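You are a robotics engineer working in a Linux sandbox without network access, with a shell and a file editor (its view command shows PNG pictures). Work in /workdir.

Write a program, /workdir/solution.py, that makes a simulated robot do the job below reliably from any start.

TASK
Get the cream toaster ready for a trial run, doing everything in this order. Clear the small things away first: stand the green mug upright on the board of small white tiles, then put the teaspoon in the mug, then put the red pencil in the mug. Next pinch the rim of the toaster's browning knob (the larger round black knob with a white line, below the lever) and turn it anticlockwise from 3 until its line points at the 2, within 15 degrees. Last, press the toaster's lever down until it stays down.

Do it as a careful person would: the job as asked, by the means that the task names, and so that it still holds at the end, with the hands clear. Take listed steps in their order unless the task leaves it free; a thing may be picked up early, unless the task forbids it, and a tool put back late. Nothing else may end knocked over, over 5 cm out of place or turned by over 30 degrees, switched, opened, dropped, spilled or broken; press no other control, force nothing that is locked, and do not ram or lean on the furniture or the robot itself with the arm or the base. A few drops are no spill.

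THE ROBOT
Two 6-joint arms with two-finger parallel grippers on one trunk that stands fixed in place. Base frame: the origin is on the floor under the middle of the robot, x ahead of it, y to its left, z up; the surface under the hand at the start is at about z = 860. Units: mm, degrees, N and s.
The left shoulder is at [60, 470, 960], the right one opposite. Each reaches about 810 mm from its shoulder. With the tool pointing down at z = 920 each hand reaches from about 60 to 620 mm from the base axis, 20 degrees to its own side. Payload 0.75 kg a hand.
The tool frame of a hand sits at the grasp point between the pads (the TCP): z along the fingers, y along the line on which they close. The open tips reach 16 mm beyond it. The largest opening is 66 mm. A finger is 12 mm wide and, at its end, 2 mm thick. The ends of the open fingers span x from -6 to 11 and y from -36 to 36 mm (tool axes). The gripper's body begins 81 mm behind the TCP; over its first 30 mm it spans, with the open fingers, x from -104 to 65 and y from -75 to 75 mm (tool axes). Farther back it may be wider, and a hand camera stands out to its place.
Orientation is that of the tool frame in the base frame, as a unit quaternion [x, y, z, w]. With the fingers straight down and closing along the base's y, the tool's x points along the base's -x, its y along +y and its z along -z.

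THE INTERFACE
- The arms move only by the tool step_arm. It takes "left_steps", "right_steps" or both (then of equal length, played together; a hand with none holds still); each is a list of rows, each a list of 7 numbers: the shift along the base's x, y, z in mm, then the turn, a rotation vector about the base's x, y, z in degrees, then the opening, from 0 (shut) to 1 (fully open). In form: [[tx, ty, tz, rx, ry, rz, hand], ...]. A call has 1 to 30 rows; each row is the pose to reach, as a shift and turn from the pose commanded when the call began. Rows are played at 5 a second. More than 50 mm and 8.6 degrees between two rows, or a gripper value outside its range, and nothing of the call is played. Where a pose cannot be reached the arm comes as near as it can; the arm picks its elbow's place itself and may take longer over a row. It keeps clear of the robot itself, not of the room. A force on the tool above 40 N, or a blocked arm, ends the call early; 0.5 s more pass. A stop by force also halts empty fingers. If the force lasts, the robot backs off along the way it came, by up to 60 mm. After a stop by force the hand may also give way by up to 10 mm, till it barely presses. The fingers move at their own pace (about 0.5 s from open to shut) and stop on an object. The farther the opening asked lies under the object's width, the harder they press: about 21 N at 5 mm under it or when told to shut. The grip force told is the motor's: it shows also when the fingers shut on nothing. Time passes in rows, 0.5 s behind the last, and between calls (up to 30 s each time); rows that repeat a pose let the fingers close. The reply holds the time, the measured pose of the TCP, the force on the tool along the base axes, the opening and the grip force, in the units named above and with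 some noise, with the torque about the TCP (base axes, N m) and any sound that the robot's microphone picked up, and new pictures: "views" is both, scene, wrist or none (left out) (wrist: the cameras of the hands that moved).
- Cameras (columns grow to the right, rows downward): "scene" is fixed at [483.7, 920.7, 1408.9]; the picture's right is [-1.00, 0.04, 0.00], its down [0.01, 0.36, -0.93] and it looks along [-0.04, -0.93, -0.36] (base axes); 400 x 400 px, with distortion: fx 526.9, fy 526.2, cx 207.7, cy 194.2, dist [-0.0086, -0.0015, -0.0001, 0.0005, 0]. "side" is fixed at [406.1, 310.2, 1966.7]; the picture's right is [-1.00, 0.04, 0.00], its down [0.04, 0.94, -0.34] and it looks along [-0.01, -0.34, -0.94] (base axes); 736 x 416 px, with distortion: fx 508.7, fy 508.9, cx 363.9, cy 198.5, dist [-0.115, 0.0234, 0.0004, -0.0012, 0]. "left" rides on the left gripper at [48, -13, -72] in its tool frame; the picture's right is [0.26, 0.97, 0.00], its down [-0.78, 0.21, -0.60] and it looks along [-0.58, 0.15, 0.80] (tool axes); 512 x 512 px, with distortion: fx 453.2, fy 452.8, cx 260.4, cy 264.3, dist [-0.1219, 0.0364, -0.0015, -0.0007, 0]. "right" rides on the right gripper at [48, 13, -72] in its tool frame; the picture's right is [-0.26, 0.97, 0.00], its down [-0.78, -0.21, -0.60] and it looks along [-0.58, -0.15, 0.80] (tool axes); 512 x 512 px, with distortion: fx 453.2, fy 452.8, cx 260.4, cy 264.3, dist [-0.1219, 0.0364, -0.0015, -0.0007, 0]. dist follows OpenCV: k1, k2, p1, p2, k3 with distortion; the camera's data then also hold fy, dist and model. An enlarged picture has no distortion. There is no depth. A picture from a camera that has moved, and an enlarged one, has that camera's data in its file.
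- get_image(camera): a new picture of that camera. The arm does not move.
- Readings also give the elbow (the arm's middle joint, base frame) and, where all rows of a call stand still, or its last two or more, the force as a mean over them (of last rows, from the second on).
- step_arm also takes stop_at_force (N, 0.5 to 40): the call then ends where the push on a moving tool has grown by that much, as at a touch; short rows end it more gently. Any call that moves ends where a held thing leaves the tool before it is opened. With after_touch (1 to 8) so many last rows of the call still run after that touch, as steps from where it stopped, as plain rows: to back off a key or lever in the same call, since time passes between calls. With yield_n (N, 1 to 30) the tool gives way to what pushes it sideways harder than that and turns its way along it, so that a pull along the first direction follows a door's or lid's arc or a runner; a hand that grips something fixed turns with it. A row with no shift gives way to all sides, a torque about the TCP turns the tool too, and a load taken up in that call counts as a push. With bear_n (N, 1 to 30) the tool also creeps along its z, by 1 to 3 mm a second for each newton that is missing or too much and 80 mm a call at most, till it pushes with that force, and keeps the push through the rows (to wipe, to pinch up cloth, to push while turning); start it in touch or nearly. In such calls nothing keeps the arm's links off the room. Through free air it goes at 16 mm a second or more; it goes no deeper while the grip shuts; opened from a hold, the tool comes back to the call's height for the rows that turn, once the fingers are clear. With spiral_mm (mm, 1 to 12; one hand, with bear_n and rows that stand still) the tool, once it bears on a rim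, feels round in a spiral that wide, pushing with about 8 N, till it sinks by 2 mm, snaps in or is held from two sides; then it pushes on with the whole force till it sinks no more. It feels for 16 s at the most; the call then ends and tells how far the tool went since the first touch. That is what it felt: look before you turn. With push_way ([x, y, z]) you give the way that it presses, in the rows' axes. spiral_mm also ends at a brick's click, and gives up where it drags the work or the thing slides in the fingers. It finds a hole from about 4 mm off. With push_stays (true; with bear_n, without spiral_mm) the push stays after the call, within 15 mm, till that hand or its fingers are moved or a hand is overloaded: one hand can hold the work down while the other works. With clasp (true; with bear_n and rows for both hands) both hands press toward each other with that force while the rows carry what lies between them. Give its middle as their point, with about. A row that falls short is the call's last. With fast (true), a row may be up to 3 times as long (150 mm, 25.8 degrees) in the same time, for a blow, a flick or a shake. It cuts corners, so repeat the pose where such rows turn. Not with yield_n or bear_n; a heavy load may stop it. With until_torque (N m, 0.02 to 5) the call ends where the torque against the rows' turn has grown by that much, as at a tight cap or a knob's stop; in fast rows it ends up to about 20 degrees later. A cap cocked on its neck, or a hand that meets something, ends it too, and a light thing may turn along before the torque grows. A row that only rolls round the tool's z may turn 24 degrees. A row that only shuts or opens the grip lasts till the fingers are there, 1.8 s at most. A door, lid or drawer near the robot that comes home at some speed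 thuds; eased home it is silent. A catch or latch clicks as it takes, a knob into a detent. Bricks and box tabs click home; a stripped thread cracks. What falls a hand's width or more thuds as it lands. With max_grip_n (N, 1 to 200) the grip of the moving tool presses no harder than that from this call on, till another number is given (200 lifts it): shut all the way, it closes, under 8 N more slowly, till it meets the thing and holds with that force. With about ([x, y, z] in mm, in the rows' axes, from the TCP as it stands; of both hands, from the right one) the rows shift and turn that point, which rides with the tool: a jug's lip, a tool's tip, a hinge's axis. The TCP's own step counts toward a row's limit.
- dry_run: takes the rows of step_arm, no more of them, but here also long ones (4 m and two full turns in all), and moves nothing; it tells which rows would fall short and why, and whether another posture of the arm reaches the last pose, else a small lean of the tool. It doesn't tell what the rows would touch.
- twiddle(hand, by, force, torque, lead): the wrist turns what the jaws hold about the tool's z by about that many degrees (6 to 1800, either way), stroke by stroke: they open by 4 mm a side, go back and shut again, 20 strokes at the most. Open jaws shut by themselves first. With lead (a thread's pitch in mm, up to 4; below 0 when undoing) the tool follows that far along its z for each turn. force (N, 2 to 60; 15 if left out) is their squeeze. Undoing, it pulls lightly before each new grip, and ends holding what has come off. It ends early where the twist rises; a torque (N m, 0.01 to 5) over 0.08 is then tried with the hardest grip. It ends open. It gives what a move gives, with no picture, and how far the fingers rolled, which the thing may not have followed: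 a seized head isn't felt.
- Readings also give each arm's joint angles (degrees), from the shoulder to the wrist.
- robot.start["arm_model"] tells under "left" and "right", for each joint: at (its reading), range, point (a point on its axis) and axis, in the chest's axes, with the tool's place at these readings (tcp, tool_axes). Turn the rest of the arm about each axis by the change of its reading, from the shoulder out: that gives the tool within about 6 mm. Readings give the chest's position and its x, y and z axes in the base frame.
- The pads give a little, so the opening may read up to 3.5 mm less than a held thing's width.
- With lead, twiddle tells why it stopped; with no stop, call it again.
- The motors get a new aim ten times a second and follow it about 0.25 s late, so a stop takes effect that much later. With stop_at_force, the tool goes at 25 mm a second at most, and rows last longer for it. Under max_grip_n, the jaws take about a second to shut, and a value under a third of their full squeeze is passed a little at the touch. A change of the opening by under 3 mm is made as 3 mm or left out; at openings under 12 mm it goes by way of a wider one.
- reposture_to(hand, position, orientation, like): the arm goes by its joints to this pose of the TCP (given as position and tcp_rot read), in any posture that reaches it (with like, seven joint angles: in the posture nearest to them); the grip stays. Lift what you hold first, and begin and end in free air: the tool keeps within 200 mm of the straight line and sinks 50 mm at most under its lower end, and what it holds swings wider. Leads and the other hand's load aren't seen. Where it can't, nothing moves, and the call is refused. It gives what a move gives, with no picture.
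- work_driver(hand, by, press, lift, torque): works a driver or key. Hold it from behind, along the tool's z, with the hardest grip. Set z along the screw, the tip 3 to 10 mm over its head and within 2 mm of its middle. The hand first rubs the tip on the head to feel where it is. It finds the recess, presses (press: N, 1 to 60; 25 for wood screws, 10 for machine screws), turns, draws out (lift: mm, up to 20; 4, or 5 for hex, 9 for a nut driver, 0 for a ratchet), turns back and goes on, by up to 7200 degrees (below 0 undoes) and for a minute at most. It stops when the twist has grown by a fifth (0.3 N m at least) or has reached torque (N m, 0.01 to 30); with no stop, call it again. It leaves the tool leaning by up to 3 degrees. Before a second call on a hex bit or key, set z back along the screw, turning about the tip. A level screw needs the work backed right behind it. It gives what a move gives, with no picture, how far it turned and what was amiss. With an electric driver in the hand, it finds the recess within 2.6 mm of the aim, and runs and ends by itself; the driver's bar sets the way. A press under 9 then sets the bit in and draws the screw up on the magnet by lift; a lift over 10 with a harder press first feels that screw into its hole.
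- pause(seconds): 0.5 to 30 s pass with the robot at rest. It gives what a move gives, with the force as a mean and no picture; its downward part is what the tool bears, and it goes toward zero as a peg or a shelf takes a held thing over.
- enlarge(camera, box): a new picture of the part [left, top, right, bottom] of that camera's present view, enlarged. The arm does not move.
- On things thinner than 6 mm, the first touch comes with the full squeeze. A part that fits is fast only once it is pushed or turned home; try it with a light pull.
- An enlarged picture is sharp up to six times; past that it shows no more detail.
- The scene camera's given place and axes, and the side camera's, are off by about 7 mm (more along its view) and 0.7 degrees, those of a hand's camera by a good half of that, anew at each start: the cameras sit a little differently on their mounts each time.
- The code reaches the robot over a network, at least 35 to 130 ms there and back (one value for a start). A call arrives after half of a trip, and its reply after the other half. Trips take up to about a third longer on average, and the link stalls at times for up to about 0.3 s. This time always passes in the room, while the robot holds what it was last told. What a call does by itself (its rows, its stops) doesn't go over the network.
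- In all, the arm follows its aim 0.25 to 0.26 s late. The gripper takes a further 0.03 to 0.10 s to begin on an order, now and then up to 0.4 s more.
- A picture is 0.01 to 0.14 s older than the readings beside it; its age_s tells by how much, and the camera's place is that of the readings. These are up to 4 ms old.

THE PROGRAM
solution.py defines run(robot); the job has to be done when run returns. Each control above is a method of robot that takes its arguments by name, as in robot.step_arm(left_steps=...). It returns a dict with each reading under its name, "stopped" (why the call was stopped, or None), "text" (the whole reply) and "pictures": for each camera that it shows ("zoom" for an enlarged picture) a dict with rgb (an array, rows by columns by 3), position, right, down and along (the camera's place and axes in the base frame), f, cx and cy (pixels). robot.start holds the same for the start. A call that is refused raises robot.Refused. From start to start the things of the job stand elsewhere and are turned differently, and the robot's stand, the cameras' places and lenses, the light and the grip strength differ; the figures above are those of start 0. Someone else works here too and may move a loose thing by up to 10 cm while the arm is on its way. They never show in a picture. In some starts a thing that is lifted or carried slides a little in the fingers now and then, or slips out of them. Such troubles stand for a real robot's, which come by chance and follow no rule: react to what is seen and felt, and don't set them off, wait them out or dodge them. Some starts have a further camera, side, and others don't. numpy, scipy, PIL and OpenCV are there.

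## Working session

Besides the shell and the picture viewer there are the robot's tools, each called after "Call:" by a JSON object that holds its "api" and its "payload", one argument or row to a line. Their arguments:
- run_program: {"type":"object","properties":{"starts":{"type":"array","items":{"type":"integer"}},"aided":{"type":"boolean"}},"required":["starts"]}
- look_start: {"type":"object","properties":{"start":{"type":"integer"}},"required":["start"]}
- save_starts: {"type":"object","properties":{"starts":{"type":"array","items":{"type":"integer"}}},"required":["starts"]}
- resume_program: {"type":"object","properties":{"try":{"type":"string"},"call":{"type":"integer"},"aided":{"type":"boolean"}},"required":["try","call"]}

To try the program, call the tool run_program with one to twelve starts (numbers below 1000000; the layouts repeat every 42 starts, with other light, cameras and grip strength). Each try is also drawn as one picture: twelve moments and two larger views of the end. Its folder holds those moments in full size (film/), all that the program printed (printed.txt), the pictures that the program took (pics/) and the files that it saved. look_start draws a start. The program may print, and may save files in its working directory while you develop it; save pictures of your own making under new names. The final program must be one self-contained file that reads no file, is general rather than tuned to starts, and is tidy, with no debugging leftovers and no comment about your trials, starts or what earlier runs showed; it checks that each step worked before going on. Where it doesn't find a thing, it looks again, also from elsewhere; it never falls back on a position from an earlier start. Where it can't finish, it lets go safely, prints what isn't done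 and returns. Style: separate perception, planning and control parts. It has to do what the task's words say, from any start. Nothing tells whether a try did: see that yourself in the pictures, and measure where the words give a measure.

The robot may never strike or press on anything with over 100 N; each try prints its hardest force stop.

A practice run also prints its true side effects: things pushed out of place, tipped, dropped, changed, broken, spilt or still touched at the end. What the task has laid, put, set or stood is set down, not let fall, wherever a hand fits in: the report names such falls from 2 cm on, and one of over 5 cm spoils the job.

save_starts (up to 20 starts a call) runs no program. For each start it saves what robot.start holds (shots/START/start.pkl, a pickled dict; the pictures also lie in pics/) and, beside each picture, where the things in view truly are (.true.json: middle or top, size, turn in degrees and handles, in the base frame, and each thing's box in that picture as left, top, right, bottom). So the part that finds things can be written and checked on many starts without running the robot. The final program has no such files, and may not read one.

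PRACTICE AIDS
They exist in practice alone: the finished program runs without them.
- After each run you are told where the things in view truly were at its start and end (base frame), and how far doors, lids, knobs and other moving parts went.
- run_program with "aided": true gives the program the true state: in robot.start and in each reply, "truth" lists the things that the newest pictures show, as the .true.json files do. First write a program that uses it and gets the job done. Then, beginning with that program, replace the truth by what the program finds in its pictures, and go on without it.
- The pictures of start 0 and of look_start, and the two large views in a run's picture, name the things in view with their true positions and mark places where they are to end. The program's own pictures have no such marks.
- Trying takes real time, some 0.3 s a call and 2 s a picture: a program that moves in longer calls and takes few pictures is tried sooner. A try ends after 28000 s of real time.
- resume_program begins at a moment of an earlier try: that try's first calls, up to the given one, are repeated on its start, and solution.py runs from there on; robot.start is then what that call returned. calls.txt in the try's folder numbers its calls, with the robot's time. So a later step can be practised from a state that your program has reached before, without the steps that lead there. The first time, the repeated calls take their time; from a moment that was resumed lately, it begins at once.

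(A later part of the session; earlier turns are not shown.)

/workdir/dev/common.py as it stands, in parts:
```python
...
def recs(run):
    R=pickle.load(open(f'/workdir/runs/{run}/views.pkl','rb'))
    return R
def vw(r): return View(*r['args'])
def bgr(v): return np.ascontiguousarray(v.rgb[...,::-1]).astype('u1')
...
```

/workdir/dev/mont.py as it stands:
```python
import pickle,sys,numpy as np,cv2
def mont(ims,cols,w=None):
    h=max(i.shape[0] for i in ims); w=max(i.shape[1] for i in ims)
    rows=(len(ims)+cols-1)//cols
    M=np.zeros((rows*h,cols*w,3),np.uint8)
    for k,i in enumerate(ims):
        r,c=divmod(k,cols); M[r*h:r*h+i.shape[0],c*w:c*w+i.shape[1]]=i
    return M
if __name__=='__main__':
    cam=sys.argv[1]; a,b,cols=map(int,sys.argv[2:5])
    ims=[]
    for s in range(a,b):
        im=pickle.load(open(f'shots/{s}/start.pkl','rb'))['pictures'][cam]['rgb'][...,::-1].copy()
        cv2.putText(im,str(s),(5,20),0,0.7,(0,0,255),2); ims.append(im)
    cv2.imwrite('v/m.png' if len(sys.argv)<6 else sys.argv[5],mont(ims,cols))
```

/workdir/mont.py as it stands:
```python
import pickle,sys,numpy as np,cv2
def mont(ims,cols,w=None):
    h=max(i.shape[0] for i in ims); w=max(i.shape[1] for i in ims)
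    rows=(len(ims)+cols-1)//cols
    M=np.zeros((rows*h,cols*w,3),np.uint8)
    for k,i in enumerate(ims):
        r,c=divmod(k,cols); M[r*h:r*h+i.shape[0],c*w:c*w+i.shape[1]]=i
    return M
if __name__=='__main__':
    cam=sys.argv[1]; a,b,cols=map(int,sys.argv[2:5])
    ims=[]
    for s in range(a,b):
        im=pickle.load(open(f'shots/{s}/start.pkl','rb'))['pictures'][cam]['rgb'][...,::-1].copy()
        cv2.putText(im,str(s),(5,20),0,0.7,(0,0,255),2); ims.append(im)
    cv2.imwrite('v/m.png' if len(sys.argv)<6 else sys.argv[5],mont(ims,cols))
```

```bash
cd /workdir; cat src/p4_control.py; cat dev/rec.py dev/x6.py dev/common.py dev/m3.py
```

```text
# ======================================================================================================
# Control
# ======================================================================================================

SAG = np.array([0.0, 0.17, 0.085, 0.5, 0.3, 0.0])          # degrees a joint gives per N m of weight
FRICTION = np.array([0.17, 0.52, 0.5, 0.16, 0.25, 0.18])   # degrees a moving joint trails its aim
LOADED_FRICTION = np.array([0.0, 0.06, 0.0, 0.0, 0.0, 0.0])
SHORT_STEP = 30.0
PUSH_STEP = 7.0
HARDEST_PUSH = 65.0                                        # mm by which an aim may lie beyond what the tool touches


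class Arm:
    """Moves one arm along joint paths, making up for its soft, sticking joints."""

    def __init__(self, robot, side):
        self.robot, self.side = robot, side
        self.reply = robot.start
        self.chain = Chain(side, inverse(self._read_pose()) @ camera_pose(robot.start["pictures"][side]))
        self.opening = FULL_OPENING
        self.load = ()
        self.lean = np.zeros(6)
        self.heading = np.ones(6)
        self.trim = np.zeros((2, 6))
        self.aim = None

    # -------------------------------------------------------------------------------------- readings

    def _read_pose(self):
        pose = shift(*self.reply[self.side + "_position"])
        pose[:3, :3] = Rotation.from_quat(self.reply[self.side + "_tcp_rot"]).as_matrix()
        return pose

    @property
    def readings(self):
        """Joint angles as the motors tell them; the tool's pose gives them more finely than their own list."""
        listed = np.delete(self.reply[self.side + "_joint angles"], 2)
        solved = self.chain.solve(self._read_pose())
        return solved if (np.abs(solved - listed) < 3).all() else listed

    @property
    def joints(self):
        return self.readings + self.chain.offsets

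    @property
    def pose(self):
        return self.chain.forward(self.joints)

    @property
    def width(self):
        return self.reply[self.side + "_grip_width"]

    def view(self):
        """A new picture from the hand's camera, with the fingers masked."""
        picture = self.robot.get_image(camera=self.side)["pictures"][self.side]
        fingers = [carry(self.pose, corners) for corners in finger_corners(self.width)]
        return View(picture, self.pose @ self.chain.mount, fingers)

    # -------------------------------------------------------------------------------------- commands

    def _reposture(self, aim):
        """Command a pose by way of the joints, in the posture that the arm is in."""
        try:
            self.reply = self.robot.reposture_to(
                hand=self.side, position=origin(aim).tolist(), like=list(self.reply[self.side + "_joint angles"]),
                orientation=Rotation.from_matrix(aim[:3, :3]).as_quat().tolist())
        except self.robot.Refused as refusal:
            raise Setback(f"the {self.side} arm was refused a move: {refusal}") from refusal
        self.aim = None if self.reply["stopped"] else aim

    def _known_aim(self):
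        """The commanded pose; if it is not known, the pose that the arm is in is commanded first."""
        for _ in range(3):
            if self.aim is None:
                self._reposture(self._read_pose())
        return self._read_pose() if self.aim is None else self.aim

    def _play(self, aims, **options):
        """Play commanded poses as rows.

        The friction of a stretched arm can read as too much force. After such a stop the arm takes one short
        step by its joints, too short to press hard, and goes on only if nothing was in the way.
        """
        aims, stops = np.array(aims), 0
        while len(aims):
            part = aims[:30]
            rows = np.c_[step_between(self._known_aim(), part), np.full(len(part), self.opening / FULL_OPENING)]
            self.reply = self.robot.step_arm(**{self.side + "_steps": rows.tolist()}, views="none", **options)
            trouble = self.reply["stopped"] or "out of reach" in self.reply["text"]
            self.aim, stops = None if trouble else part[-1], stops + bool(trouble)
            done = len(part)
            if trouble:
                if "force on the tool" not in str(trouble) or stops > 12:
                    raise Setback(f"the {self.side} arm was stopped: {self.reply['stopped'] or 'out of reach'}")
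                gaps = norm(step_between(self._read_pose(), part) * (1, 1, 1, 3, 3, 3))
                done = gaps.argmin() + 1
                while done < len(part) and gaps[done] < SHORT_STEP:
                    done += 1
                done += done < len(part) and gaps[done - 1] < SHORT_STEP / 2
                self._reposture(part[done - 1])
                if self.aim is None or norm(origin(self._read_pose()) - origin(self.aim)) > 25:
                    raise Setback(f"something is in the way of the {self.side} arm")
            aims = aims[done:]

    def _lag(self, joints):
        """How far each joint comes to rest from its aim, given the way it last moved."""
        weight = self.chain.gravity(joints)
        learned = np.where(self.heading > 0, *self.trim)
        return SAG * weight - self.heading * (FRICTION + LOADED_FRICTION * np.abs(weight)) + learned

    def follow(self, path, speed=150.0, free=True):
        """Move along the corners of a joint path, easing in and out; in free air, learn from the miss."""
        aims = [self._known_aim()]
        corners = np.vstack([self.joints, path])
        fine = np.vstack([np.linspace(a, b, 8, endpoint=False) for a, b in zip(corners, corners[1:])] + [corners[-1]])
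        tools = self.chain.forward(fine)
        lengths = np.maximum(norm(np.diff(origin(tools), axis=0)), 4 * np.abs(np.diff(fine, axis=0)).max(1))
        marks = np.r_[0, np.cumsum(lengths)]
        shares = np.linspace(0, 1, 2 + int(1.3 * marks[-1] * 5 / speed))[1:]
        eased = marks[-1] * (shares - 0.6 * np.sin(2 * np.pi * shares) / (2 * np.pi))
        goals = np.stack([np.interp(eased, marks, column) for column in fine.T], 1)

        last, moved = corners[0], np.zeros(6, bool)
        for goal in goals:
            moving = np.abs(goal - last) > 0.06
            self.heading = np.where(moving, np.sign(goal - last), self.heading)
            last, moved = np.where(moving, goal, last), moved | moving
            previous = aims[-1]
            step = step_between(previous, self.chain.forward(goal - self.chain.offsets - self._lag(goal) + self.lean))
            parts = 1 + int(max(norm(step[:3]) / 48, norm(step[3:]) / 8.3))
            aims += [stepped(previous, step * share) for share in np.arange(1, parts + 1) / parts]
        self._play(aims[1:] + aims[-1:])
        if free and not len(self.load):
            miss = 0.8 * np.clip(self.joints - goals[-1], -1, 1) * moved
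            self.trim = np.clip(self.trim + miss * [self.heading > 0, self.heading < 0], -1.5, 1.5)

    def settle(self, goal, tolerance=1.0):
        """Correct the tool's pose in free air until it is at the goal."""
        for _ in range(4):
            miss = step_between(self.pose, goal)
            if norm(miss[:3]) < tolerance and norm(miss[3:]) < tolerance:
                return
            self.follow(plan_line(self.chain, self.pose, goal)[-1:])

    def glide(self, *goals, speed=70.0, free=True):
        """Move the tool in straight lines through some poses."""
        lines = [plan_line(self.chain, start, end)[1:] for start, end in zip((self.pose, *goals), goals)]
        self.follow(np.vstack(lines), speed, free)

    def lower_onto(self, goal):
        """Come down to about a pose, until the tool or its load bears lightly on what is under it."""
        for depth in (4, 7, 10):
            self.glide(shift(z=-depth) @ goal, speed=45.0, free=False)
            if self.pose[2, 3] > goal[2, 3] - depth + 2.5:
                return

    def push_down(self, start, travel):
        """Push straight down from a pose against a resistance, leaning ever harder, until the way ends."""
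        try:
            for _ in range(30):
                depth = start[2, 3] - self.pose[2, 3]
                goal = self.chain.solve(shift(z=-depth - PUSH_STEP) @ start)
                self.follow(goal[None], 60.0, free=False)
                self.lean += 0.6 * (goal - self.joints)
                advance = start[2, 3] - self.pose[2, 3] - depth
                overreach = self.pose[2, 3] - self.chain.forward(goal + self.lean)[2, 3]
                print('   push',depth.round(1),advance.round(1),overreach.round(1),step_between(start,self.pose),self.reply[self.side+'_wrist_force'])
                if depth > travel + 12 or overreach > HARDEST_PUSH or (depth > travel - 5 and advance < 0.5):
                    return
        finally:
            self.lean = np.zeros(6)

    def grip(self, opening, **options):
        """Open or shut the fingers without moving the arm; returns the width that they come to."""
        self.opening = opening
        self._play([self._known_aim()] * 3, **options)
        return self.width


# ---- development recorder
import pickle as _pickle, time as _time
np.set_printoptions(precision=1,suppress=True,linewidth=200)
REC=[]; TRUTH={}
def _truth(r):
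    for t in r.get('truth') or []: TRUTH[t['name']]=t
def tposes(T=TRUTH):
    P={}
    if 'mug' in T: t=T['mug']; P['mug']=placed(*t['centre'][:2],t['foot_top_z'][0],t['yaw'])@shift(-19)
    if 'tile sample board' in T: t=T['tile sample board']; P['board']=placed(*t['centre'][:2],882,t['yaw'])
    for a,b in(('spoon','teaspoon'),('pencil','pencil')):
        if b in T: t=T[b]; P[a]=placed(*t['centre'][:2],860,t['yaw'])
    if 'toaster browning dial' in T: P['toaster']=placed(*T['toaster browning dial']['centre'][:2],860,0)
    elif 'toaster lever' in T: h=T['toaster lever']['handles'][0]; P['toaster']=placed(h[0]+9.5,h[1]-30,860,0)
    return P
class Rec:
    def __init__(s,robot): s.r=robot; s.start=robot.start; s.Refused=robot.Refused; s.n=0; s.t=0; _truth(robot.start)
    def __getattr__(s,k):
        def f(**kw):
            r=getattr(s.r,k)(**kw); s.n+=1; s.t=r.get('time',s.t); _truth(r); s.last=r
            if r.get('stopped') or 'out of reach' in r['text']: print('   !! call',s.n,k,str(r.get('stopped'))[:75],[l for l in r['text'].split('\n') if 'reach' in l])
            snd=[l for l in r['text'].split('\n') if 'sound' in l.lower() or 'heard' in l.lower()]
            if snd: print('   ~~ call',s.n,snd)
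            return r
        return f
_vi=View.__init__
def _init(s,picture,pose=None,hidden=(),*a,**k):
    _vi(s,picture,pose,hidden,*a,**k); s.idx=len(REC)
    import sys; names=[]; f=sys._getframe(1)
    while f is not None and len(names)<6: names.append(f.f_code.co_name); f=f.f_back
    REC.append(dict(args=(picture,pose,hidden),truth=dict(TRUTH),by=names))
View.__init__=_init
def dump(): _pickle.dump(REC,open('views.pkl','wb'))

def _err(name,pose):
    P=tposes()
    if pose is None or name not in P: return None
    d=step_between(P[name],pose); y=wrapped(yaw_of(pose)-yaw_of(P[name]))
    return np.r_[d[:3],wrapped(2*y)/2 if name in('pencil','board') else y]
def report(name,view,pose,score):
    d=view.eye-origin(pose) if pose is not None else np.ones(3)
    print('   see',name,'v%d%s'%(view.idx,getattr(view,'side','s')[0]),'%.2f'%score,'d%.0f el%.0f'%(norm(d),np.degrees(np.arcsin(d[2]/norm(d)))),_err(name.split()[-1],pose))
PEEK=False
def peek(job,arm,tag,goal=None):
    if not PEEK: return
    v=arm.view(); print('   peek',tag,'v%d'%v.idx,'w',arm.width,'F',arm.reply[arm.side+'_wrist_force'],'' if goal is None else step_between(goal,arm.pose),[(k,t['centre'],t['yaw'],t.get('tilt')) for k,t in TRUTH.items() if k in('mug','teaspoon','pencil') and norm(np.array(t['centre'])-origin(arm.pose))<110])
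_av=Arm.view
def _view(s,*a,**k):
    v=_av(s,*a,**k); v.side=s.side; REC[v.idx].update(side=s.side,readings=s.readings,offsets=s.chain.offsets.copy(),mount=s.chain.mount,nominal=s.chain.nominal_mount,width=s.width); return v
Arm.view=_view

import builtins as _b
_LOG=open('log.txt','w')
def print(*a,**k):
    _b.print(*a,file=_LOG,**k); _LOG.flush()
    if a and str(a[0]).startswith(('Setback','FAILED','Not done','end')): _b.print(*a,**k)
def in_mug(name):
    t=TRUTH['teaspoon' if name=='spoon' else name]; m=origin(tposes()['mug']); d=np.array(t['centre'])-m
    print('  in mug?',name,d,t.get('tilt')); return norm(d[:2])<35 and d[2]>45
def run(robot):
    global PEEK; PEEK=True
    robot=Rec(robot); job=Job(robot)
    try:
        for what,attempt,check in job.steps():
            print('==',what,robot.n,robot.t)
            if not job.achieve(attempt,check): print('FAILED'); break
            if 'bear' in what: print('   board',_err('board',job.poses['board']),[a.chain.offsets for a in job.arms])
        job.park(job.active); print('end',robot.n,robot.t)
    except Setback as x: print('SETBACK',x)
    finally: dump()
import sys,json,glob,pickle,time
sys.path.insert(0,'/workdir/dev')
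from lib import *
from mont import mont
np.set_printoptions(precision=1,suppress=True,linewidth=200)
def truth(s):
    T={}
    for f in glob.glob(f'/workdir/shots/{s}/pics/*.true.json'):
        for t in json.load(open(f))['things']: T.setdefault(t['name'],{}).update(t)
    return T
def start(s): return pickle.load(open(f'/workdir/shots/{s}/start.pkl','rb'))
def tposes(T):
    P={}
    if 'mug' in T: t=T['mug']; P['mug']=placed(*t['centre'][:2],t['foot_top_z'][0],t['yaw'])@shift(-19)
    if 'tile sample board' in T: t=T['tile sample board']; P['board']=placed(*t['centre'][:2],882,t['yaw'])
    for a,b in(('spoon','teaspoon'),('pencil','pencil')):
        if b in T: t=T[b]; P[a]=placed(*t['centre'][:2],860,t['yaw'])
    if 'toaster browning dial' in T: P['toaster']=placed(*T['toaster browning dial']['centre'][:2],860,0)
    elif 'toaster lever' in T: h=T['toaster lever']['handles'][0]; P['toaster']=placed(h[0]+9.5,h[1]-30,860,0)
    return P
def recs(run):
    R=pickle.load(open(f'/workdir/runs/{run}/views.pkl','rb'))
    return R
def vw(r): return View(*r['args'])
def bgr(v): return np.ascontiguousarray(v.rgb[...,::-1]).astype('u1')
def rect(v,pose,xr,yr,S=4,plane='xy'):
    a,b=np.meshgrid(np.arange(*xr,1/S),np.arange(*yr,1/S)[::-1]); z=0*a
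    P={'xy':(a,b,z),'xz':(a,z,b),'yz':(z,-a,b)}[plane]
    uv=v.project(carry(pose,np.stack(P,-1).reshape(-1,3))).reshape(a.shape+(2,)).astype('f4')
    return cv2.remap(bgr(v),uv,None,cv2.INTER_CUBIC)
def ticks(im,xr,yr,S=4,d=10):
    for t in range(int(np.ceil(xr[0]/d))*d,int(xr[1]),d):
        x=int((t-xr[0])*S); im[::4,x]=(0,0,255) if t==0 else (255,120,0); cv2.putText(im,str(t),(x+1,9),0,.33,(0,0,255))
    for t in range(int(np.ceil(yr[0]/d))*d,int(yr[1]),d):
        y=min(int((yr[1]-t)*S),im.shape[0]-1); im[y,::4]=(0,0,255) if t==0 else (255,120,0); cv2.putText(im,str(t),(0,y-1),0,.33,(0,0,255))
    return im
from common import *
R=recs(sys.argv[1]); a,b=int(sys.argv[2]),int(sys.argv[3]); ims=[]
for i in range(a,min(b,len(R))):
    im=bgr(vw(R[i])); cv2.putText(im,str(i),(5,30),0,1,(0,0,255),2); ims.append(im)
m=mont(ims,int(sys.argv[4])); f=float(sys.argv[5]); cv2.imwrite('/workdir/v/a.png',cv2.resize(m,None,fx=f,fy=f,interpolation=cv2.INTER_AREA))
```

```bash
cd /workdir; cat src/p5_task.py
```

```text
# ======================================================================================================
# Looking and travelling
# ======================================================================================================

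# How a thing is spotted from afar and measured from near: finder and least score for each, the points that
# have to show, and the wished distance, elevation and azimuths of the near view.
Sight = namedtuple("Sight", "spot hint measure sure points wish")
ALL_ROUND = (0, 360)
TOASTER_POINTS = np.array([(-5, -15, 24), (-5, -15, 52), (-5, 15, 24), (0, 68, 37), (0, 30, 80), (0, 30, 120), (-16, 30, 162)])
SIGHTS = {
    "board": Sight(find_board, 0.5, find_board, 0.5, grid((-110, 0, 110), (-80, 0, 80), [0]), (320, 68, ALL_ROUND)),
    "mug": Sight(find_mug, 0.42, find_mug, 0.48, rings([46], (45, MUG_HEIGHT), 8), (240, 62, ALL_ROUND)),
    "spoon": Sight(find_spoon, 0.3, find_spoon, 0.52, grid(np.linspace(-78, 78, 9), (-8, 8), [0]), (250, 80, ALL_ROUND)),
    "pencil": Sight(find_pencil, 0.1, find_pencil, 0.55, grid(np.linspace(-92, 92, 9), (-4, 4), [0]), (270, 80, ALL_ROUND)),
    "toaster": Sight(find_toaster_top, 0.55, find_toaster, 0.5, TOASTER_POINTS, (240, 25, (-25, 25))),
}


class Workplace:
    """Both arms, what is known of the things on the bench, and the looking and travelling between them."""

    def __init__(self, robot):
        self.robot = robot
        self.arms = [Arm(robot, side) for side in ("left", "right")]
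        self.active = None
        self.poses = {}
        self.guesses = {}
        self.filled = 0.0       # how far things stick out of the mug
        self.first_view = View(robot.start["pictures"]["scene"])

    def room(self, arm):
        return room_around(arm.chain, self.poses, self.filled)

    def ground(self, x, y):
        """Height of the surface that a thing would lie on."""
        if "board" not in self.poses:
            return level(BENCH)(x, y)
        local = carry(inverse(self.poses["board"]), np.c_[x, y, 0 * x])
        return BENCH + BOARD_HEIGHT * (np.abs(local[:, :2]) < BOARD_HALF).all(1)

    def doubt(self, name, guess=None):
        """Stop trusting a thing's pose, and keep it or a better guess as the first place to look."""
        last = self.poses.pop(name, None)
        self.guesses[name] = last if guess is None else guess

    # -------------------------------------------------------------------------------------- travelling

    def travel(self, arm, joints, room=None):
        """Take an arm to a posture by a free route, with the other arm out of the way."""
        if self.active not in (None, arm):
            self.park(self.active)
        self.active = arm
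        route = plan_route(arm.chain, room or self.room(arm), arm.joints, joints, arm.opening, arm.load)
        arm.follow(route[1:], 150.0 if len(arm.load) else 200.0)

    def park(self, arm):
        arm.follow(plan_route(arm.chain, self.room(arm), arm.joints, PARKED, arm.opening)[1:], 230.0)
        self.active = None

    # -------------------------------------------------------------------------------------- looking

    def look(self, arms, points, wish, then=None):
        """A view of some points by the arm that gets one best, on its way to the next posture if that is given."""
        options = []
        for arm in arms:
            opening = arm.width if len(arm.load) else FULL_OPENING
            joints, shortfall = viewpoints(arm.chain, self.room(arm), points, wish, opening, arm.load)
            way = effort(arm.joints, joints) + (0 if then is None else effort(joints, then))
            cost = shortfall + 0.5 * way + 2 * np.maximum(55 - joints[:, 2], 0)
            options += [(cost.min(), arm, joints[cost.argmin()])] if len(cost) else []
        if not options:
            raise Setback("there is no place to look from")
        _, arm, joints = min(options, key=lambda option: option[0])
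        self.travel(arm, joints)
        if arm.opening < FULL_OPENING and not len(arm.load):
            arm.grip(FULL_OPENING)
        return arm.view()

    def overviews(self):
        """Views that together cover the work area: the scene camera's, then a sweep of the hands' cameras."""
        yield self.first_view
        yield View(self.robot.get_image(camera="scene")["pictures"]["scene"])
        for spot in grid((400, 620), (-120, -330, 100, 330), [BENCH]):
            with suppress(Setback):
                yield self.look(self.arms, spot + grid((-90, 90), (-90, 90), [0]), (380, 70, ALL_ROUND))

    def hints(self, name):
        """Rough poses of a thing, beginning with the last one known."""
        last = self.poses.get(name, self.guesses.get(name))
        if last is not None:
            yield last
            self.doubt(name, last)
        for view in self.overviews():
            pose, score = SIGHTS[name].spot(view, WORK_AREA, self.ground)
            report('hint '+name,view,pose,score)
            if score > SIGHTS[name].hint:
                yield pose

    def locate(self, name, arms=None):
        """Measure a thing's pose from near, with all of it in view; returns the view."""
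        sight = SIGHTS[name]
        distance, elevation, azimuths = sight.wish
        for pose in self.hints(name):
            for share_in_view in (0.99, 0.9, 0.75):
                try:
                    view = self.look(arms or self.arms, carry(pose, sight.points), (distance, elevation, azimuths + yaw_of(pose)))
                except Setback:
                    break
                pose, score = sight.measure(view, area_around(origin(pose), 140), self.ground)
                report(name,view,pose,score)
                if score < 0.6 * sight.sure:
                    break
                if score > sight.sure and view.shows(carry(pose, sight.points)).mean() > share_in_view:
                    self.poses[name] = pose
                    return view
        raise Setback(f"the {name} was not found")

    def calibrate(self):
        """Show the tile board to each hand's camera from several postures and correct the arms' models."""
        sight, board, sightings = SIGHTS["board"], next(self.hints("board"), None), []
        if board is None:
            raise Setback("the tile board was not found")
        for arm in self.arms:
            tried, good = [], 0
            while good < 5:
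                joints, shortfall = viewpoints(arm.chain, self.room(arm), carry(board, sight.points), sight.wish)
                if len(tried) >= 14 or not len(joints):
                    raise Setback("the tile board does not show well enough to calibrate the arms")
                some = np.argsort(shortfall)[:400]
                joints, shortfall = joints[some], shortfall[some]
                worth = most_telling(arm.chain, joints, tried, board) - shortfall / 50 - effort(arm.joints, joints) / 60
                self.travel(arm, joints[worth.argmax()])
                tried.append(arm.joints)
                view = arm.view()
                seen, score = find_board(view, area_around(origin(board), 130))
                if score > 0.3:
                    seen = measure_board(view, seen @ turn("z", 180.0 * (abs(wrapped(yaw_of(seen) - yaw_of(board))) > 90)))
                if score > 0.3 and seen is not None:
                    sightings.append((arm.chain, arm.readings, inverse(view.pose) @ seen))
                    board, misfits = calibrate([each.chain for each in self.arms], sightings, board)
                    good = sum(s[0] is arm.chain and misfit < 4 for s, misfit in zip(sightings, misfits))
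        self.poses["board"] = board


# ======================================================================================================
# The job
# ======================================================================================================

ATTEMPTS = 5
Held = namedtuple("Held", "name hold source")       # a thing in the hand, and the tool pose that took it


def raised(pose, height=APPROACH):
    return shift(z=height) @ pose


def backed(pose, distance):
    return pose @ shift(z=-distance)


class Job(Workplace):
    """The steps of the job, each with its check."""

    held = None

    def best_plan(self, planner, what, arms=None):
        """The arm for which a planner finds the cheapest plan, and that plan."""
        plans = [(arm, planner(arm.chain, self.room(arm))) for arm in arms or self.arms]
        arm, plan = min(plans, key=lambda pair: pair[1].cost)
        if not np.isfinite(plan.cost):
            raise Setback(f"no hand can reach to {what}")
        print('  plan',what,arm.side,round(plan.cost),'tilt %.0f lean %.0f'%(np.degrees(np.arccos(-plan.hold[2,2])),np.degrees(np.arccos(min(1,plan.stations[0][2,2])))),arm.chain.solve(plan.stations[0]@plan.hold).round())
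        return arm, plan

    def poise(self, arm, pose, opening):
        """Bring the hand exactly to a pose in free air."""
        self.travel(arm, arm.chain.solve(pose))
        arm.grip(opening)
        arm.settle(pose, 1.5)

    def pinch(self, arm, name, least, most):
        width = arm.grip(0.0)
        print('  width',width)
        if not least < width < most:
            raise Setback(f"the fingers did not get hold of the {name}")

    def let_go(self, arm, opening):
        arm.grip(opening)
        arm.load, self.held = (), None

    def mug_offset(self, view):
        """How far a view shows the mug from where it is thought to be."""
        mug = self.poses["mug"]
        seen, score = find_rim(view, mug, 14)
        report('rim mug',view,seen,score)
        if score < 0.3:
            self.doubt("mug")
            raise Setback("the mug is no longer where it was")
        return shift(*(origin(seen) - origin(mug)))

    # -------------------------------------------------------------------------------------- mug

    def move_mug(self):
        self.locate("mug")
        mug, goal = self.poses["mug"], origin(self.poses["board"])
        arm, plan = self.best_plan(lambda chain, room: plan_mug_move(chain, room.without("mug"), mug, goal), "carry the mug")
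        pick, lifted, *carrying, place = plan.stations @ plan.hold
        self.poise(arm, raised(pick), RIM_OPENING)
        offset = self.mug_offset(arm.view())
        arm.glide(raised(offset @ pick, 25), offset @ pick, speed=50.0)
        arm.settle(offset @ pick, 1.5)
        self.pinch(arm, "mug", 0.3, 18)
        arm.load = [(*carry(inverse(plan.hold), [(0, 0, MUG_HEIGHT / 2)])[0], 62)]
        self.held = Held("mug", plan.hold, offset @ pick)
        peek(self,arm,'gripped')
        arm.glide(offset @ lifted, *carrying, speed=110.0)
        peek(self,arm,'carried')
        arm.lower_onto(place)
        peek(self,arm,'down')
        self.let_go(arm, RIM_OPENING)
        self.poses["mug"] = plan.stations[-1]
        arm.glide(raised(place))

    def mug_on_board(self):
        self.locate("mug")
        return norm(origin(self.poses["mug"]) - origin(self.poses["board"])) < 30

    # -------------------------------------------------------------------------------------- spoon and pencil

    def take_stick(self, arm, name, plan):
        pick = plan.stations[0] @ plan.hold
        self.poise(arm, raised(pick), STICK_OPENING)
        arm.lower_onto(pick)
        self.pinch(arm, name, 1.5, 13)
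        arm.load, self.held = stick_balls(STICKS[name], plan.hold), Held(name, plan.hold, pick)
        arm.glide(raised(pick, 70))
        peek(self,arm,'lifted')

    def relay_stick(self, name):
        """Lay a stick down where a hand can take it in a hold that is fit for the mug."""
        stick, pose, mug = STICKS[name], self.poses[name], self.poses["mug"]
        places = free_places(self.room(self.arms[0]), stick, self.poses)
        onward = np.min([direct_costs(arm.chain, self.room(arm), stick, places, mug)[0] for arm in self.arms], (0, 2, 3))

        def planner(chain, room):
            return plan_stick_relay(chain, room, stick, pose, places, onward)

        arm, plan = self.best_plan(planner, f"shift the {name}")
        footprint = grid(np.linspace(-stick.half, stick.half, 9), (-18, 0, 18), [0])
        view = self.look([arm], carry(plan.stations[-1], footprint), (340, 75, ALL_ROUND))
        points = carry(places, footprint)
        freed = Block(pose, (stick.half + 15, 25), BENCH + 1).distance(points) < 0
        onward[~(bare(view, points) | freed).all(1)] += 100
        arm, plan = self.best_plan(planner, f"shift the {name}")

        self.take_stick(arm, name, plan)
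        place = plan.stations[-1] @ plan.hold
        self.travel(arm, arm.chain.solve(raised(place, 70)))
        arm.lower_onto(place)
        self.let_go(arm, STICK_OPENING)
        self.poses[name] = plan.stations[-1]
        arm.glide(raised(place))

    def move_stick(self, name):
        def planner(chain, room):
            return plan_stick_move(chain, room, STICKS[name], self.poses[name], self.poses["mug"])

        self.locate(name)
        if min(planner(arm.chain, self.room(arm)).cost for arm in self.arms) > RELAY_COST:
            self.relay_stick(name)
            self.locate(name)
        arm, plan = self.best_plan(planner, f"put the {name} in the mug")
        self.take_stick(arm, name, plan)
        way_in = plan.stations[1:] @ plan.hold
        rim = carry(self.poses["mug"], rings([MUG_RADIUS], [MUG_HEIGHT], 10))
        view = self.look([arm], rim, (240, 60, ALL_ROUND), then=arm.chain.solve(way_in[0]))
        above, halfway, inside = self.mug_offset(view) @ way_in
        self.travel(arm, arm.chain.solve(above))
        arm.settle(above, 2.5)
        peek(self,arm,'above',above)
        arm.glide(halfway, inside, speed=60.0, free=False)
        peek(self,arm,'inside',inside)
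        self.let_go(arm, 26.0)
        self.filled = 1.8 * STICKS[name].half - MUG_HEIGHT
        arm.glide(raised(backed(inside, 50), 25))

    def stick_in_mug(self, name):
        self.locate("mug")
        self.look([self.active], carry(self.poses["mug"], rings([55], [MUG_HEIGHT + 15], 10)), (250, 82, ALL_ROUND))
        return in_mug(name)

    # -------------------------------------------------------------------------------------- toaster

    def knob_error(self, arms=None):
        """How far the knob has still to be turned clockwise."""
        for _ in range(3):
            angle = knob_angle(self.locate("toaster", arms), self.poses["toaster"])
            print('  knob',angle,TRUTH.get('toaster browning dial'))
            if angle is not None:
                return wrapped(KNOB_GOAL - angle)
        raise Setback("the knob's line does not show")

    def turn_knob(self):
        def planner(chain, room):
            return plan_knob_turn(chain, room.without("knobs", "lever", floor=BENCH), self.poses["toaster"], by)

        by = -50.0
        arm, _ = self.best_plan(planner, "turn the knob")
        by = self.knob_error([arm])
        _, plan = self.best_plan(planner, "turn the knob", [arm])
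        start, *turning = plan.stations @ plan.hold
        self.poise(arm, raised(backed(start, 40)), KNOB_OPENING)
        arm.glide(backed(start, 35), backed(start, 10))
        arm.settle(backed(start, 10))
        arm.glide(start, speed=30.0, free=False)
        self.pinch(arm, "knob", 17, 26)
        arm.glide(*turning, speed=50.0, free=False)
        arm.grip(KNOB_OPENING)
        arm.glide(backed(turning[-1], 35), raised(backed(turning[-1], 40)))

    def knob_at_two(self):
        return abs(self.knob_error()) < 8

    def press_lever(self):
        def planner(chain, room):
            return plan_lever_press(chain, room.without("lever"), self.poses["toaster"])

        arm, _ = self.best_plan(planner, "press the lever")
        if arm is not self.active:
            self.locate("toaster", [arm])
        _, plan = self.best_plan(planner, "press the lever", [arm])
        above, touch = plan.stations[:2] @ plan.hold
        self.poise(arm, backed(above, 30), 0.0)
        arm.glide(above, raised(touch, 5))
        arm.settle(raised(touch, 5))
        arm.push_down(touch, LEVER_TRAVEL)
        arm.glide(raised(touch, 30 - LEVER_TRAVEL), backed(above, 30), free=False)

    def lever_down(self):
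        drop = lever_drop(self.locate("toaster"), self.poses["toaster"])
        print('  lever',drop)
        return drop is not None and drop > 0.8 * LEVER_TRAVEL

    # -------------------------------------------------------------------------------------- the whole

    def recover(self):
        """Free the hand that was at work; what it still holds goes back to where it came from."""
        arm = self.active
        if arm is None:
            return
        if self.held is not None:
            name, hold, source = self.held
            if arm.width > 1.0:
                room = self.room(arm).without("mug", "handle") if name == "mug" else None
                with suppress(Setback):
                    self.travel(arm, arm.chain.solve(raised(source, 60)), room)
                    arm.lower_onto(source)
            x, y, _ = origin(arm.pose @ inverse(hold))
            self.doubt(name, placed(x, y, self.ground(x, y)[0], yaw_of(arm.pose @ inverse(hold))))
        with suppress(Setback):
            self.let_go(arm, max(arm.opening, RIM_OPENING))
            arm.glide(raised(backed(arm.pose, 20)), free=False)

    def achieve(self, attempt, check):
        """Try a step until its check passes."""
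        for _ in range(ATTEMPTS):
            try:
                attempt()
            except Setback as trouble:
                print(f"Setback: {trouble}.")
                self.recover()
            with suppress(Setback):
                if check():
                    return True
        return False

    def prepare(self):
        for arm in self.arms:
            self.park(arm)
        self.calibrate()
        self.locate("toaster")

    def steps(self):
        return [("getting the bearings", self.prepare, lambda: "toaster" in self.poses),
                ("standing the mug on the tile board", self.move_mug, self.mug_on_board),
                ("putting the teaspoon in the mug", lambda: self.move_stick("spoon"), lambda: self.stick_in_mug("spoon")),
                ("putting the pencil in the mug", lambda: self.move_stick("pencil"), lambda: self.stick_in_mug("pencil")),
                ("turning the knob to 2", self.turn_knob, self.knob_at_two),
                ("pressing the lever down", self.press_lever, self.lever_down)]
```

```bash
cd /workdir; ls runs; cat runs/014_start18/log.txt | cut -c1-260
```

```text
003_start0
004_start0
004_start25
004_start32
004_start39
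005_start1
005_start2
005_start3
006_start0
007_start0
007_start12
008_start0
008_start12
009_start6
010_start18
010_start6
011_start6
011_start9
012_start6
013_start18
014_start0
014_start18
014_start5
014_start6
== getting the bearings 0 0
   see hint board v0s 1.00 d1110 el37 [-2.3  2.1  0.  -0.8]
   see hint toaster v0s 0.96 d1403 el29 [-5.6  4.7  0.  -1.3]
   see toaster v11r 0.74 d450 el45 [ 4.8 -0.8  0.  -0.5]
   board [ 4.9 -0.6  0.  -0.4] [array([ 0.1,  0. ,  0.1,  0. , -1.8,  1. ]), array([-0.5,  0. , -0.2,  1.1, -0.5,  5.5])]
== standing the mug on the tile board 31 87.0
   see hint mug v0s 0.68 d1225 el34 [-1.4  0.9  0.  -6.8]
   see mug v12l 0.82 d317 el68 [ 5.   1.   0.  -5.8]
  plan carry the mug left 27 tilt 24 lean 0 [ 29.  39.  55.  14.  66. 144.]
   see rim mug v13l 0.48 d232 el84 [ 5.8 -1.9  0.  -5.8]
  width 4.8
   peek gripped v14 w 4.8 F [11.5, -4.8, 10.5]  [('mug', [613.0, 146.0, 908.0], -4.0, 1)]
   !! call 42 step_arm stopped in row 5 (left hand): the held thing left the tool; the commanded p []
Setback: the left arm was stopped: stopped in row 5 (left hand): the held thing left the tool; the commanded pose is now the measured one.
   see mug v15l 0.81 d303 el68 [ 4.1 -0.4  0.   0.1]
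   see mug v16l 0.82 d299 el66 [ 4.8 -0.5  0.   0.5]
  plan carry the mug left 27 tilt 24 lean 0 [ 29.  39.  56.  16.  67. 138.]
   see rim mug v17l 0.52 d232 el84 [ 5.4 -2.2  0.   0.5]
  width 5.3
   peek gripped v18 w 5.3 F [-22.8, 12.7, -0.3]  [('mug', [607.0, 144.0, 908.0], -4.0, 1)]
   peek carried v19 w 3.5 F [16.7, -7.0, -1.3]  [('mug', [382.0, 237.0, 931.0], -60.0, 7)]
   !! call 64 step_arm stopped in row 5 (left hand): the force on the tool passed its limit at 40  []
   !! call 65 reposture_to stopped (left hand): the force on the tool passed its limit at 40 N (the re []
Setback: something is in the way of the left arm.
   see mug v20l 0.69 d306 el73 [ 4.7 -1.1  0.   1.3]
   see mug v21l 0.70 d296 el69 [ 4.9 -1.7  0.   1.9]
  plan carry the mug left 27 tilt 24 lean 0 [ 31.  39.  56.  14.  66. 144.]
   see rim mug v22l 0.46 d231 el83 [ 6.  -1.8  0.   1.9]
  width 5.3
   peek gripped v23 w 5.3 F [-14.8, 9.0, 0.1]  [('mug', [606.0, 141.0, 908.0], 6.0, 0)]
   peek carried v24 w 5.3 F [15.8, -5.7, -1.6]  [('mug', [384.0, 235.0, 946.0], -63.0, 4)]
   peek down v25 w 5.5 F [6.4, -0.5, 21.4]  [('mug', [386.0, 233.0, 930.0], -63.0, 0)]
   see mug v26l 0.40 d310 el77 [ 4.9 -1.6  0.   1.7]
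   see mug v27l 0.69 d317 el66 [ 5.1 -0.7  0.   0. ]
== putting the teaspoon in the mug 96 199.5
   see hint spoon v0s 0.65 d1333 el31 [-3.6  3.9  0.  -0.6]
   see spoon v28l 0.90 d254 el82 [4.  1.3 0.  0.1]
  plan put the spoon in the mug left 23 tilt 10 lean 0 [ 54.  32.  79.   7.  61. -40.]
  width 8.1
   peek lifted v29 w 8.1 F [-1.1, 2.9, -8.7]  [('teaspoon', [345.0, -1.0, 935.0], -90.0, 2)]
   see rim mug v30l 0.32 d329 el63 [ 5.  -0.4  0.   0. ]
   peek above v31 w 8.1 F [10.8, -2.8, -1.4] [ 1.6  0.4 -1.5  0.1  0.2  0.1] [('teaspoon', [378.0, 242.0, 1076.0], 127.0, 89)]
   peek inside v32 w 8.1 F [2.3, 0.7, 4.6] [ 2.3  0.5 -0.5  0.3 -0.1 -0.1] [('mug', [386.0, 233.0, 930.0], -63.0, 0), ('teaspoon', [379.0, 246.0, 963.0], 110.0, 89)]
   see mug v33l 0.65 d318 el69 [ 5.4 -0.   0.  -1.5]
  in mug? spoon [  3.6 -24.9  73. ] 71
== putting the pencil in the mug 120 246.9
   see hint pencil v0s 0.47 d1539 el26 [-6.7  4.8  0.  -0.2]
   see pencil v35r 0.88 d273 el75 [ 5.3  2.9  0.  -0.2]
  plan put the pencil in the mug right 60 tilt 20 lean 0 [ 17.  16. 108.  23.  48. -73.]
  width 5.5
   peek lifted v36 w 5.5 F [1.0, 1.5, -7.7]  [('pencil', [456.0, -241.0, 934.0], 76.0, 24)]
   see rim mug v37r 0.20 d315 el48 [ 6.1 -0.9  0.  -1.5]
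Setback: the mug is no longer where it was.
   see mug v38l 0.63 d310 el69 [ 6.  -0.3  0.  -6.6]
  in mug? pencil [  75.6 -485.9  -18. ] 0
   see pencil v40r 0.95 d275 el77 [ 5.7  7.1  0.  -0.8]
  plan put the pencil in the mug right 60 tilt 20 lean 0 [ 18.  16. 108.  23.  48. -72.]
  width 6.0
   peek lifted v41 w 6.0 F [0.5, 0.6, -9.5]  [('pencil', [453.0, -236.0, 933.0], 77.0, 3)]
   see rim mug v42r 0.10 d331 el60 [ 5.  -2.6  0.  -6.6]
Setback: the mug is no longer where it was.
   see mug v43l 0.68 d324 el68 [ 5.5 -0.2  0.  -5. ]
  in mug? pencil [  74.6 -485.9  -18. ] 0
   see pencil v45r 0.95 d264 el82 [ 4.7  3.1  0.  -0.2]
  plan put the pencil in the mug right 60 tilt 20 lean 0 [ 18.  15. 109.  23.  47. -73.]
  width 6.0
   peek lifted v46 w 6.0 F [0.1, 0.8, -9.3]  [('pencil', [452.0, -237.0, 934.0], 76.0, 1)]
   see rim mug v47r 0.11 d356 el60 [ 7.8 -2.3  0.  -5. ]
Setback: the mug is no longer where it was.
   see mug v48l 0.73 d304 el63 [ 4.5 -0.4  0.   0.5]
  in mug? pencil [  78.6 -485.9  -18. ] 0
   see pencil v50r 0.95 d276 el77 [ 4.1  3.3  0.  -0.9]
  plan put the pencil in the mug right 59 tilt 20 lean 0 [ 18.  16. 108.  23.  47. -72.]
  width 6.0
   peek lifted v51 w 6.0 F [1.1, 0.4, -8.7]  [('pencil', [453.0, -238.0, 932.0], 75.0, 2)]
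   see rim mug v52r 0.19 d339 el58 [ 5.7 -2.6  0.   0.5]
Setback: the mug is no longer where it was.
   see mug v53l 0.64 d296 el69 [ 5.4 -0.2  0.  -1. ]
  in mug? pencil [  80.6 -487.9  -18. ] 18
   see pencil v55r 0.95 d272 el78 [ 4.5  3.6  0.  -0. ]
  plan put the pencil in the mug right 60 tilt 20 lean 0 [ 17.  16. 108.  23.  48. -72.]
  width 5.5
   !! call 237 step_arm stopped in row 8 (right hand): the held thing left the tool; the commanded  []
Setback: the right arm was stopped: stopped in row 8 (right hand): the held thing left the tool; the commanded pose is now the measured one.
   see mug v56l 0.61 d298 el71 [ 6.  -0.5  0.  -1.7]
  in mug? pencil [  79.6 -498.9  -18. ] 36
FAILED
end 246 548.5
```

```bash
cd /workdir/dev; cat > m5.py <<'E'
from common import *
# usage: m5.py cols scale run:idx,idx run:idx ...
ims=[]
for a in sys.argv[3:]:
    run,idx=a.split(':'); R=recs(run)
    for i in map(int,idx.split(',')):
        im=bgr(vw(R[i])); im=cv2.resize(im,(512,512)); cv2.putText(im,run.split('start')[1]+':'+str(i),(5,30),0,1,(0,0,255),2); ims.append(im)
m=mont(ims,int(sys.argv[1])); f=float(sys.argv[2]); cv2.imwrite('/workdir/v/a.png',cv2.resize(m,None,fx=f,fy=f,interpolation=cv2.INTER_AREA))
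E
python m5.py 4 0.75 014_start18:13,30,37,42,47,52,33,34; cd ..; cut -c1-220 runs/014_start6/log.txt
```

```text
== getting the bearings 0 0
   see hint board v0s 0.91 d1221 el30 [-12.2   4.8   0.   -0.1]
   see hint toaster v0s 0.88 d1479 el25 [-13.3  10.1   0.    2.1]
   see toaster v11r 0.70 d368 el54 [2.9 6.7 0.  0.4]
   board [-0.9  4.1  0.   0.6] [array([-1.5, -0.2,  0.5,  1.5,  0.7,  0.3]), array([ 2.3,  0.1, -0.2, -3.9, -2.8, -1.4])]
== standing the mug on the tile board 30 92.6
   see hint mug v0s 0.62 d1304 el29 [-8.8 11.   0.   9.6]
   see mug v12r 0.79 d305 el65 [ 1.2  6.8  0.  -1.4]
  plan carry the mug left 36 tilt 36 lean 0 [ 33.  40.  57.  24.  54. 137.]
   see rim mug v13l 0.08 d221 el82 [-58.6  26.5   0.   -0.4]
Setback: the mug is no longer where it was.
   see mug v14l 0.84 d322 el61 [0.9 8.8 0.  2.2]
   see mug v15l 0.82 d297 el66 [ 0.9  9.1  0.  -1.5]
  plan carry the mug left 58 tilt 48 lean 0 [ 31.  48.  48.  30.  43. 138.]
   see rim mug v16l 0.45 d216 el82 [ 2.   8.   0.  -1.5]
  width 9.5
   peek gripped v17 w 9.5 F [3.1, -2.5, 1.1]  [('mug', [661.0, 73.0, 908.0], 26.0, 1)]
   !! call 62 step_arm stopped in row 8 (left hand): the force on the tool passed its limit at 40  []
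   !! call 64 step_arm stopped in row 8 (left hand): the force on the tool passed its limit at 40  []
   !! call 66 step_arm stopped in row 3 (left hand): the force on the tool passed its limit at 40  []
   !! call 67 reposture_to stopped (left hand): the force on the tool passed its limit at 40 N (the re []
Setback: something is in the way of the left arm.
   !! call 69 step_arm stopped in row 4 (left hand): the force on the tool passed its limit at 40  []
   !! call 70 reposture_to stopped (left hand): the force on the tool passed its limit at 40 N (the re []
   !! call 74 step_arm stopped in row 3 (left hand): the force on the tool passed its limit at 40  []
   !! call 75 reposture_to stopped (left hand): the force on the tool passed its limit at 40 N (the re []
   see hint mug v0s 0.62 d1304 el29 [-72.9  38.1   0.   25.6]
   !! call 77 step_arm stopped in row 3 (left hand): the force on the tool passed its limit at 40  []
   see hint mug v18s 0.66 d1324 el28 [ -8.4  10.3   0.  103.9]
   see mug v19l 0.73 d297 el68 [ 2.1 10.1  0.  -3.7]
   see mug v20l 0.69 d302 el73 [ 2.   9.9  0.  -2.3]
  plan carry the mug left 77 tilt 36 lean 32 [ 34.  45.  53.  17.  37. 110.]
   see rim mug v21l 0.34 d224 el71 [ 1.6  8.9  0.  -2.3]
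  width 5.6
   peek gripped v22 w 5.6 F [-5.0, 3.0, -0.6]  [('mug', [686.0, 41.0, 935.0], 4.0, 30)]
   peek carried v23 w 5.9 F [17.5, -8.5, -2.9]  [('mug', [364.0, 202.0, 941.0], -44.0, 7)]
   peek down v24 w 5.6 F [7.1, 3.0, 26.5]  [('mug', [369.0, 198.0, 930.0], -45.0, 0)]
   see mug v25l 0.60 d306 el69 [-1.2  3.8  0.   3.7]
== putting the teaspoon in the mug 105 203.4
   see hint spoon v0s 0.29 d1214 el31 [133.9 165.7   0.   62.4]
   see hint spoon v26s 0.24 d1375 el27 [-13.    5.9   0.    2.5]
   see hint spoon v27l 0.90 d363 el81 [3.4 5.8 0.  1.3]
   see spoon v28l 0.91 d253 el82 [2.1 5.4 0.  1.3]
  plan put the spoon in the mug left 26 tilt 20 lean 0 [ 61.  50.  48. -20.  81.  90.]
  width 7.9
   peek lifted v29 w 7.9 F [-17.6, 31.4, -8.6]  [('teaspoon', [436.0, 25.0, 937.0], 25.0, 2)]
   see rim mug v30l 0.09 d336 el49 [2.  1.8 0.  3.7]
Setback: the mug is no longer where it was.
   see mug v31l 0.56 d289 el64 [0.  1.4 0.  2.5]
  in mug? spoon [  82.4 -187.4  -15. ] 0
   see spoon v33l 0.92 d256 el82 [2.4 5.7 0.  0.9]
  plan put the spoon in the mug left 26 tilt 20 lean 0 [ 61.  49.  49. -20.  81.  90.]
  width 8.3
   peek lifted v34 w 8.3 F [-17.3, 32.4, -6.6]  [('teaspoon', [440.0, 24.0, 936.0], 25.0, 1)]
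   see rim mug v35l 0.19 d323 el56 [-0.8  3.1  0.   2.5]
Setback: the mug is no longer where it was.
   see mug v36l 0.40 d288 el65 [0.8 1.4 0.  0.7]
   see mug v37l 0.40 d292 el66 [0.9 1.7 0.  0.3]
   see mug v38l 0.56 d310 el67 [0.7 1.6 0.  2.8]
  in mug? spoon [  83.4 -187.4  -15. ] 0
   see spoon v40l 0.91 d252 el80 [2.  6.1 0.  0.7]
  plan put the spoon in the mug left 26 tilt 20 lean 0 [ 60.  49.  49. -20.  81.  89.]
  width 8.3
   !! call 165 step_arm stopped in row 6 (left hand): the held thing left the tool; the commanded p []
Setback: the left arm was stopped: stopped in row 6 (left hand): the held thing left the tool; the commanded pose is now the measured one.
   see mug v41l 0.52 d305 el72 [0.2 1.5 0.  1.6]
  in mug? spoon [  78.4 -184.4  -15. ] 13
   see spoon v43l 0.87 d258 el80 [2.7 5.6 0.  2.5]
  plan put the spoon in the mug left 25 tilt 20 lean 0 [ 61.  48.  52. -20.  79.  90.]
  width 7.9
   peek lifted v44 w 7.9 F [-12.2, 23.3, -6.3]  [('teaspoon', [435.0, 27.0, 937.0], 21.0, 12)]
   see rim mug v45l 0.27 d373 el67 [-1.6  3.6  0.   1.6]
Setback: the mug is no longer where it was.
   see mug v46l 0.34 d291 el67 [1.3 2.  0.  2.7]
   see mug v47l 0.46 d297 el68 [ 1.6  3.1  0.  -1.8]
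   see mug v48l 0.46 d289 el67 [ 1.4  3.3  0.  -1.8]
   see hint mug v0s 0.62 d1304 el29 [ 221.  -127.6  -22.    83.6]
   see mug v49l 0.26 d310 el70 [ 111.   -53.3  -22.  -175.2]
   see hint mug v50s 0.68 d1227 el30 [-7.7  3.   0.  -4.6]
   see mug v51l 0.55 d295 el68 [0.3 1.3 0.  3.8]
  in mug? spoon [  79.4 -182.4  -15. ] 13
   see spoon v53l 0.89 d244 el80 [1.8 5.6 0.  2.2]
  plan put the spoon in the mug left 25 tilt 20 lean 0 [ 61.  47.  54. -20.  78.  89.]
  width 7.7
   peek lifted v54 w 7.7 F [-5.9, 7.0, -9.2]  [('teaspoon', [435.0, 28.0, 945.0], 21.0, 14)]
   see rim mug v55l 0.15 d348 el58 [-0.6  3.4  0.   3.8]
Setback: the mug is no longer where it was.
   see mug v56l 0.58 d325 el67 [-0.1  1.8  0.   1.2]
  in mug? spoon [  80.4 -187.4  -15. ] 18
FAILED
end 223 415.6
```

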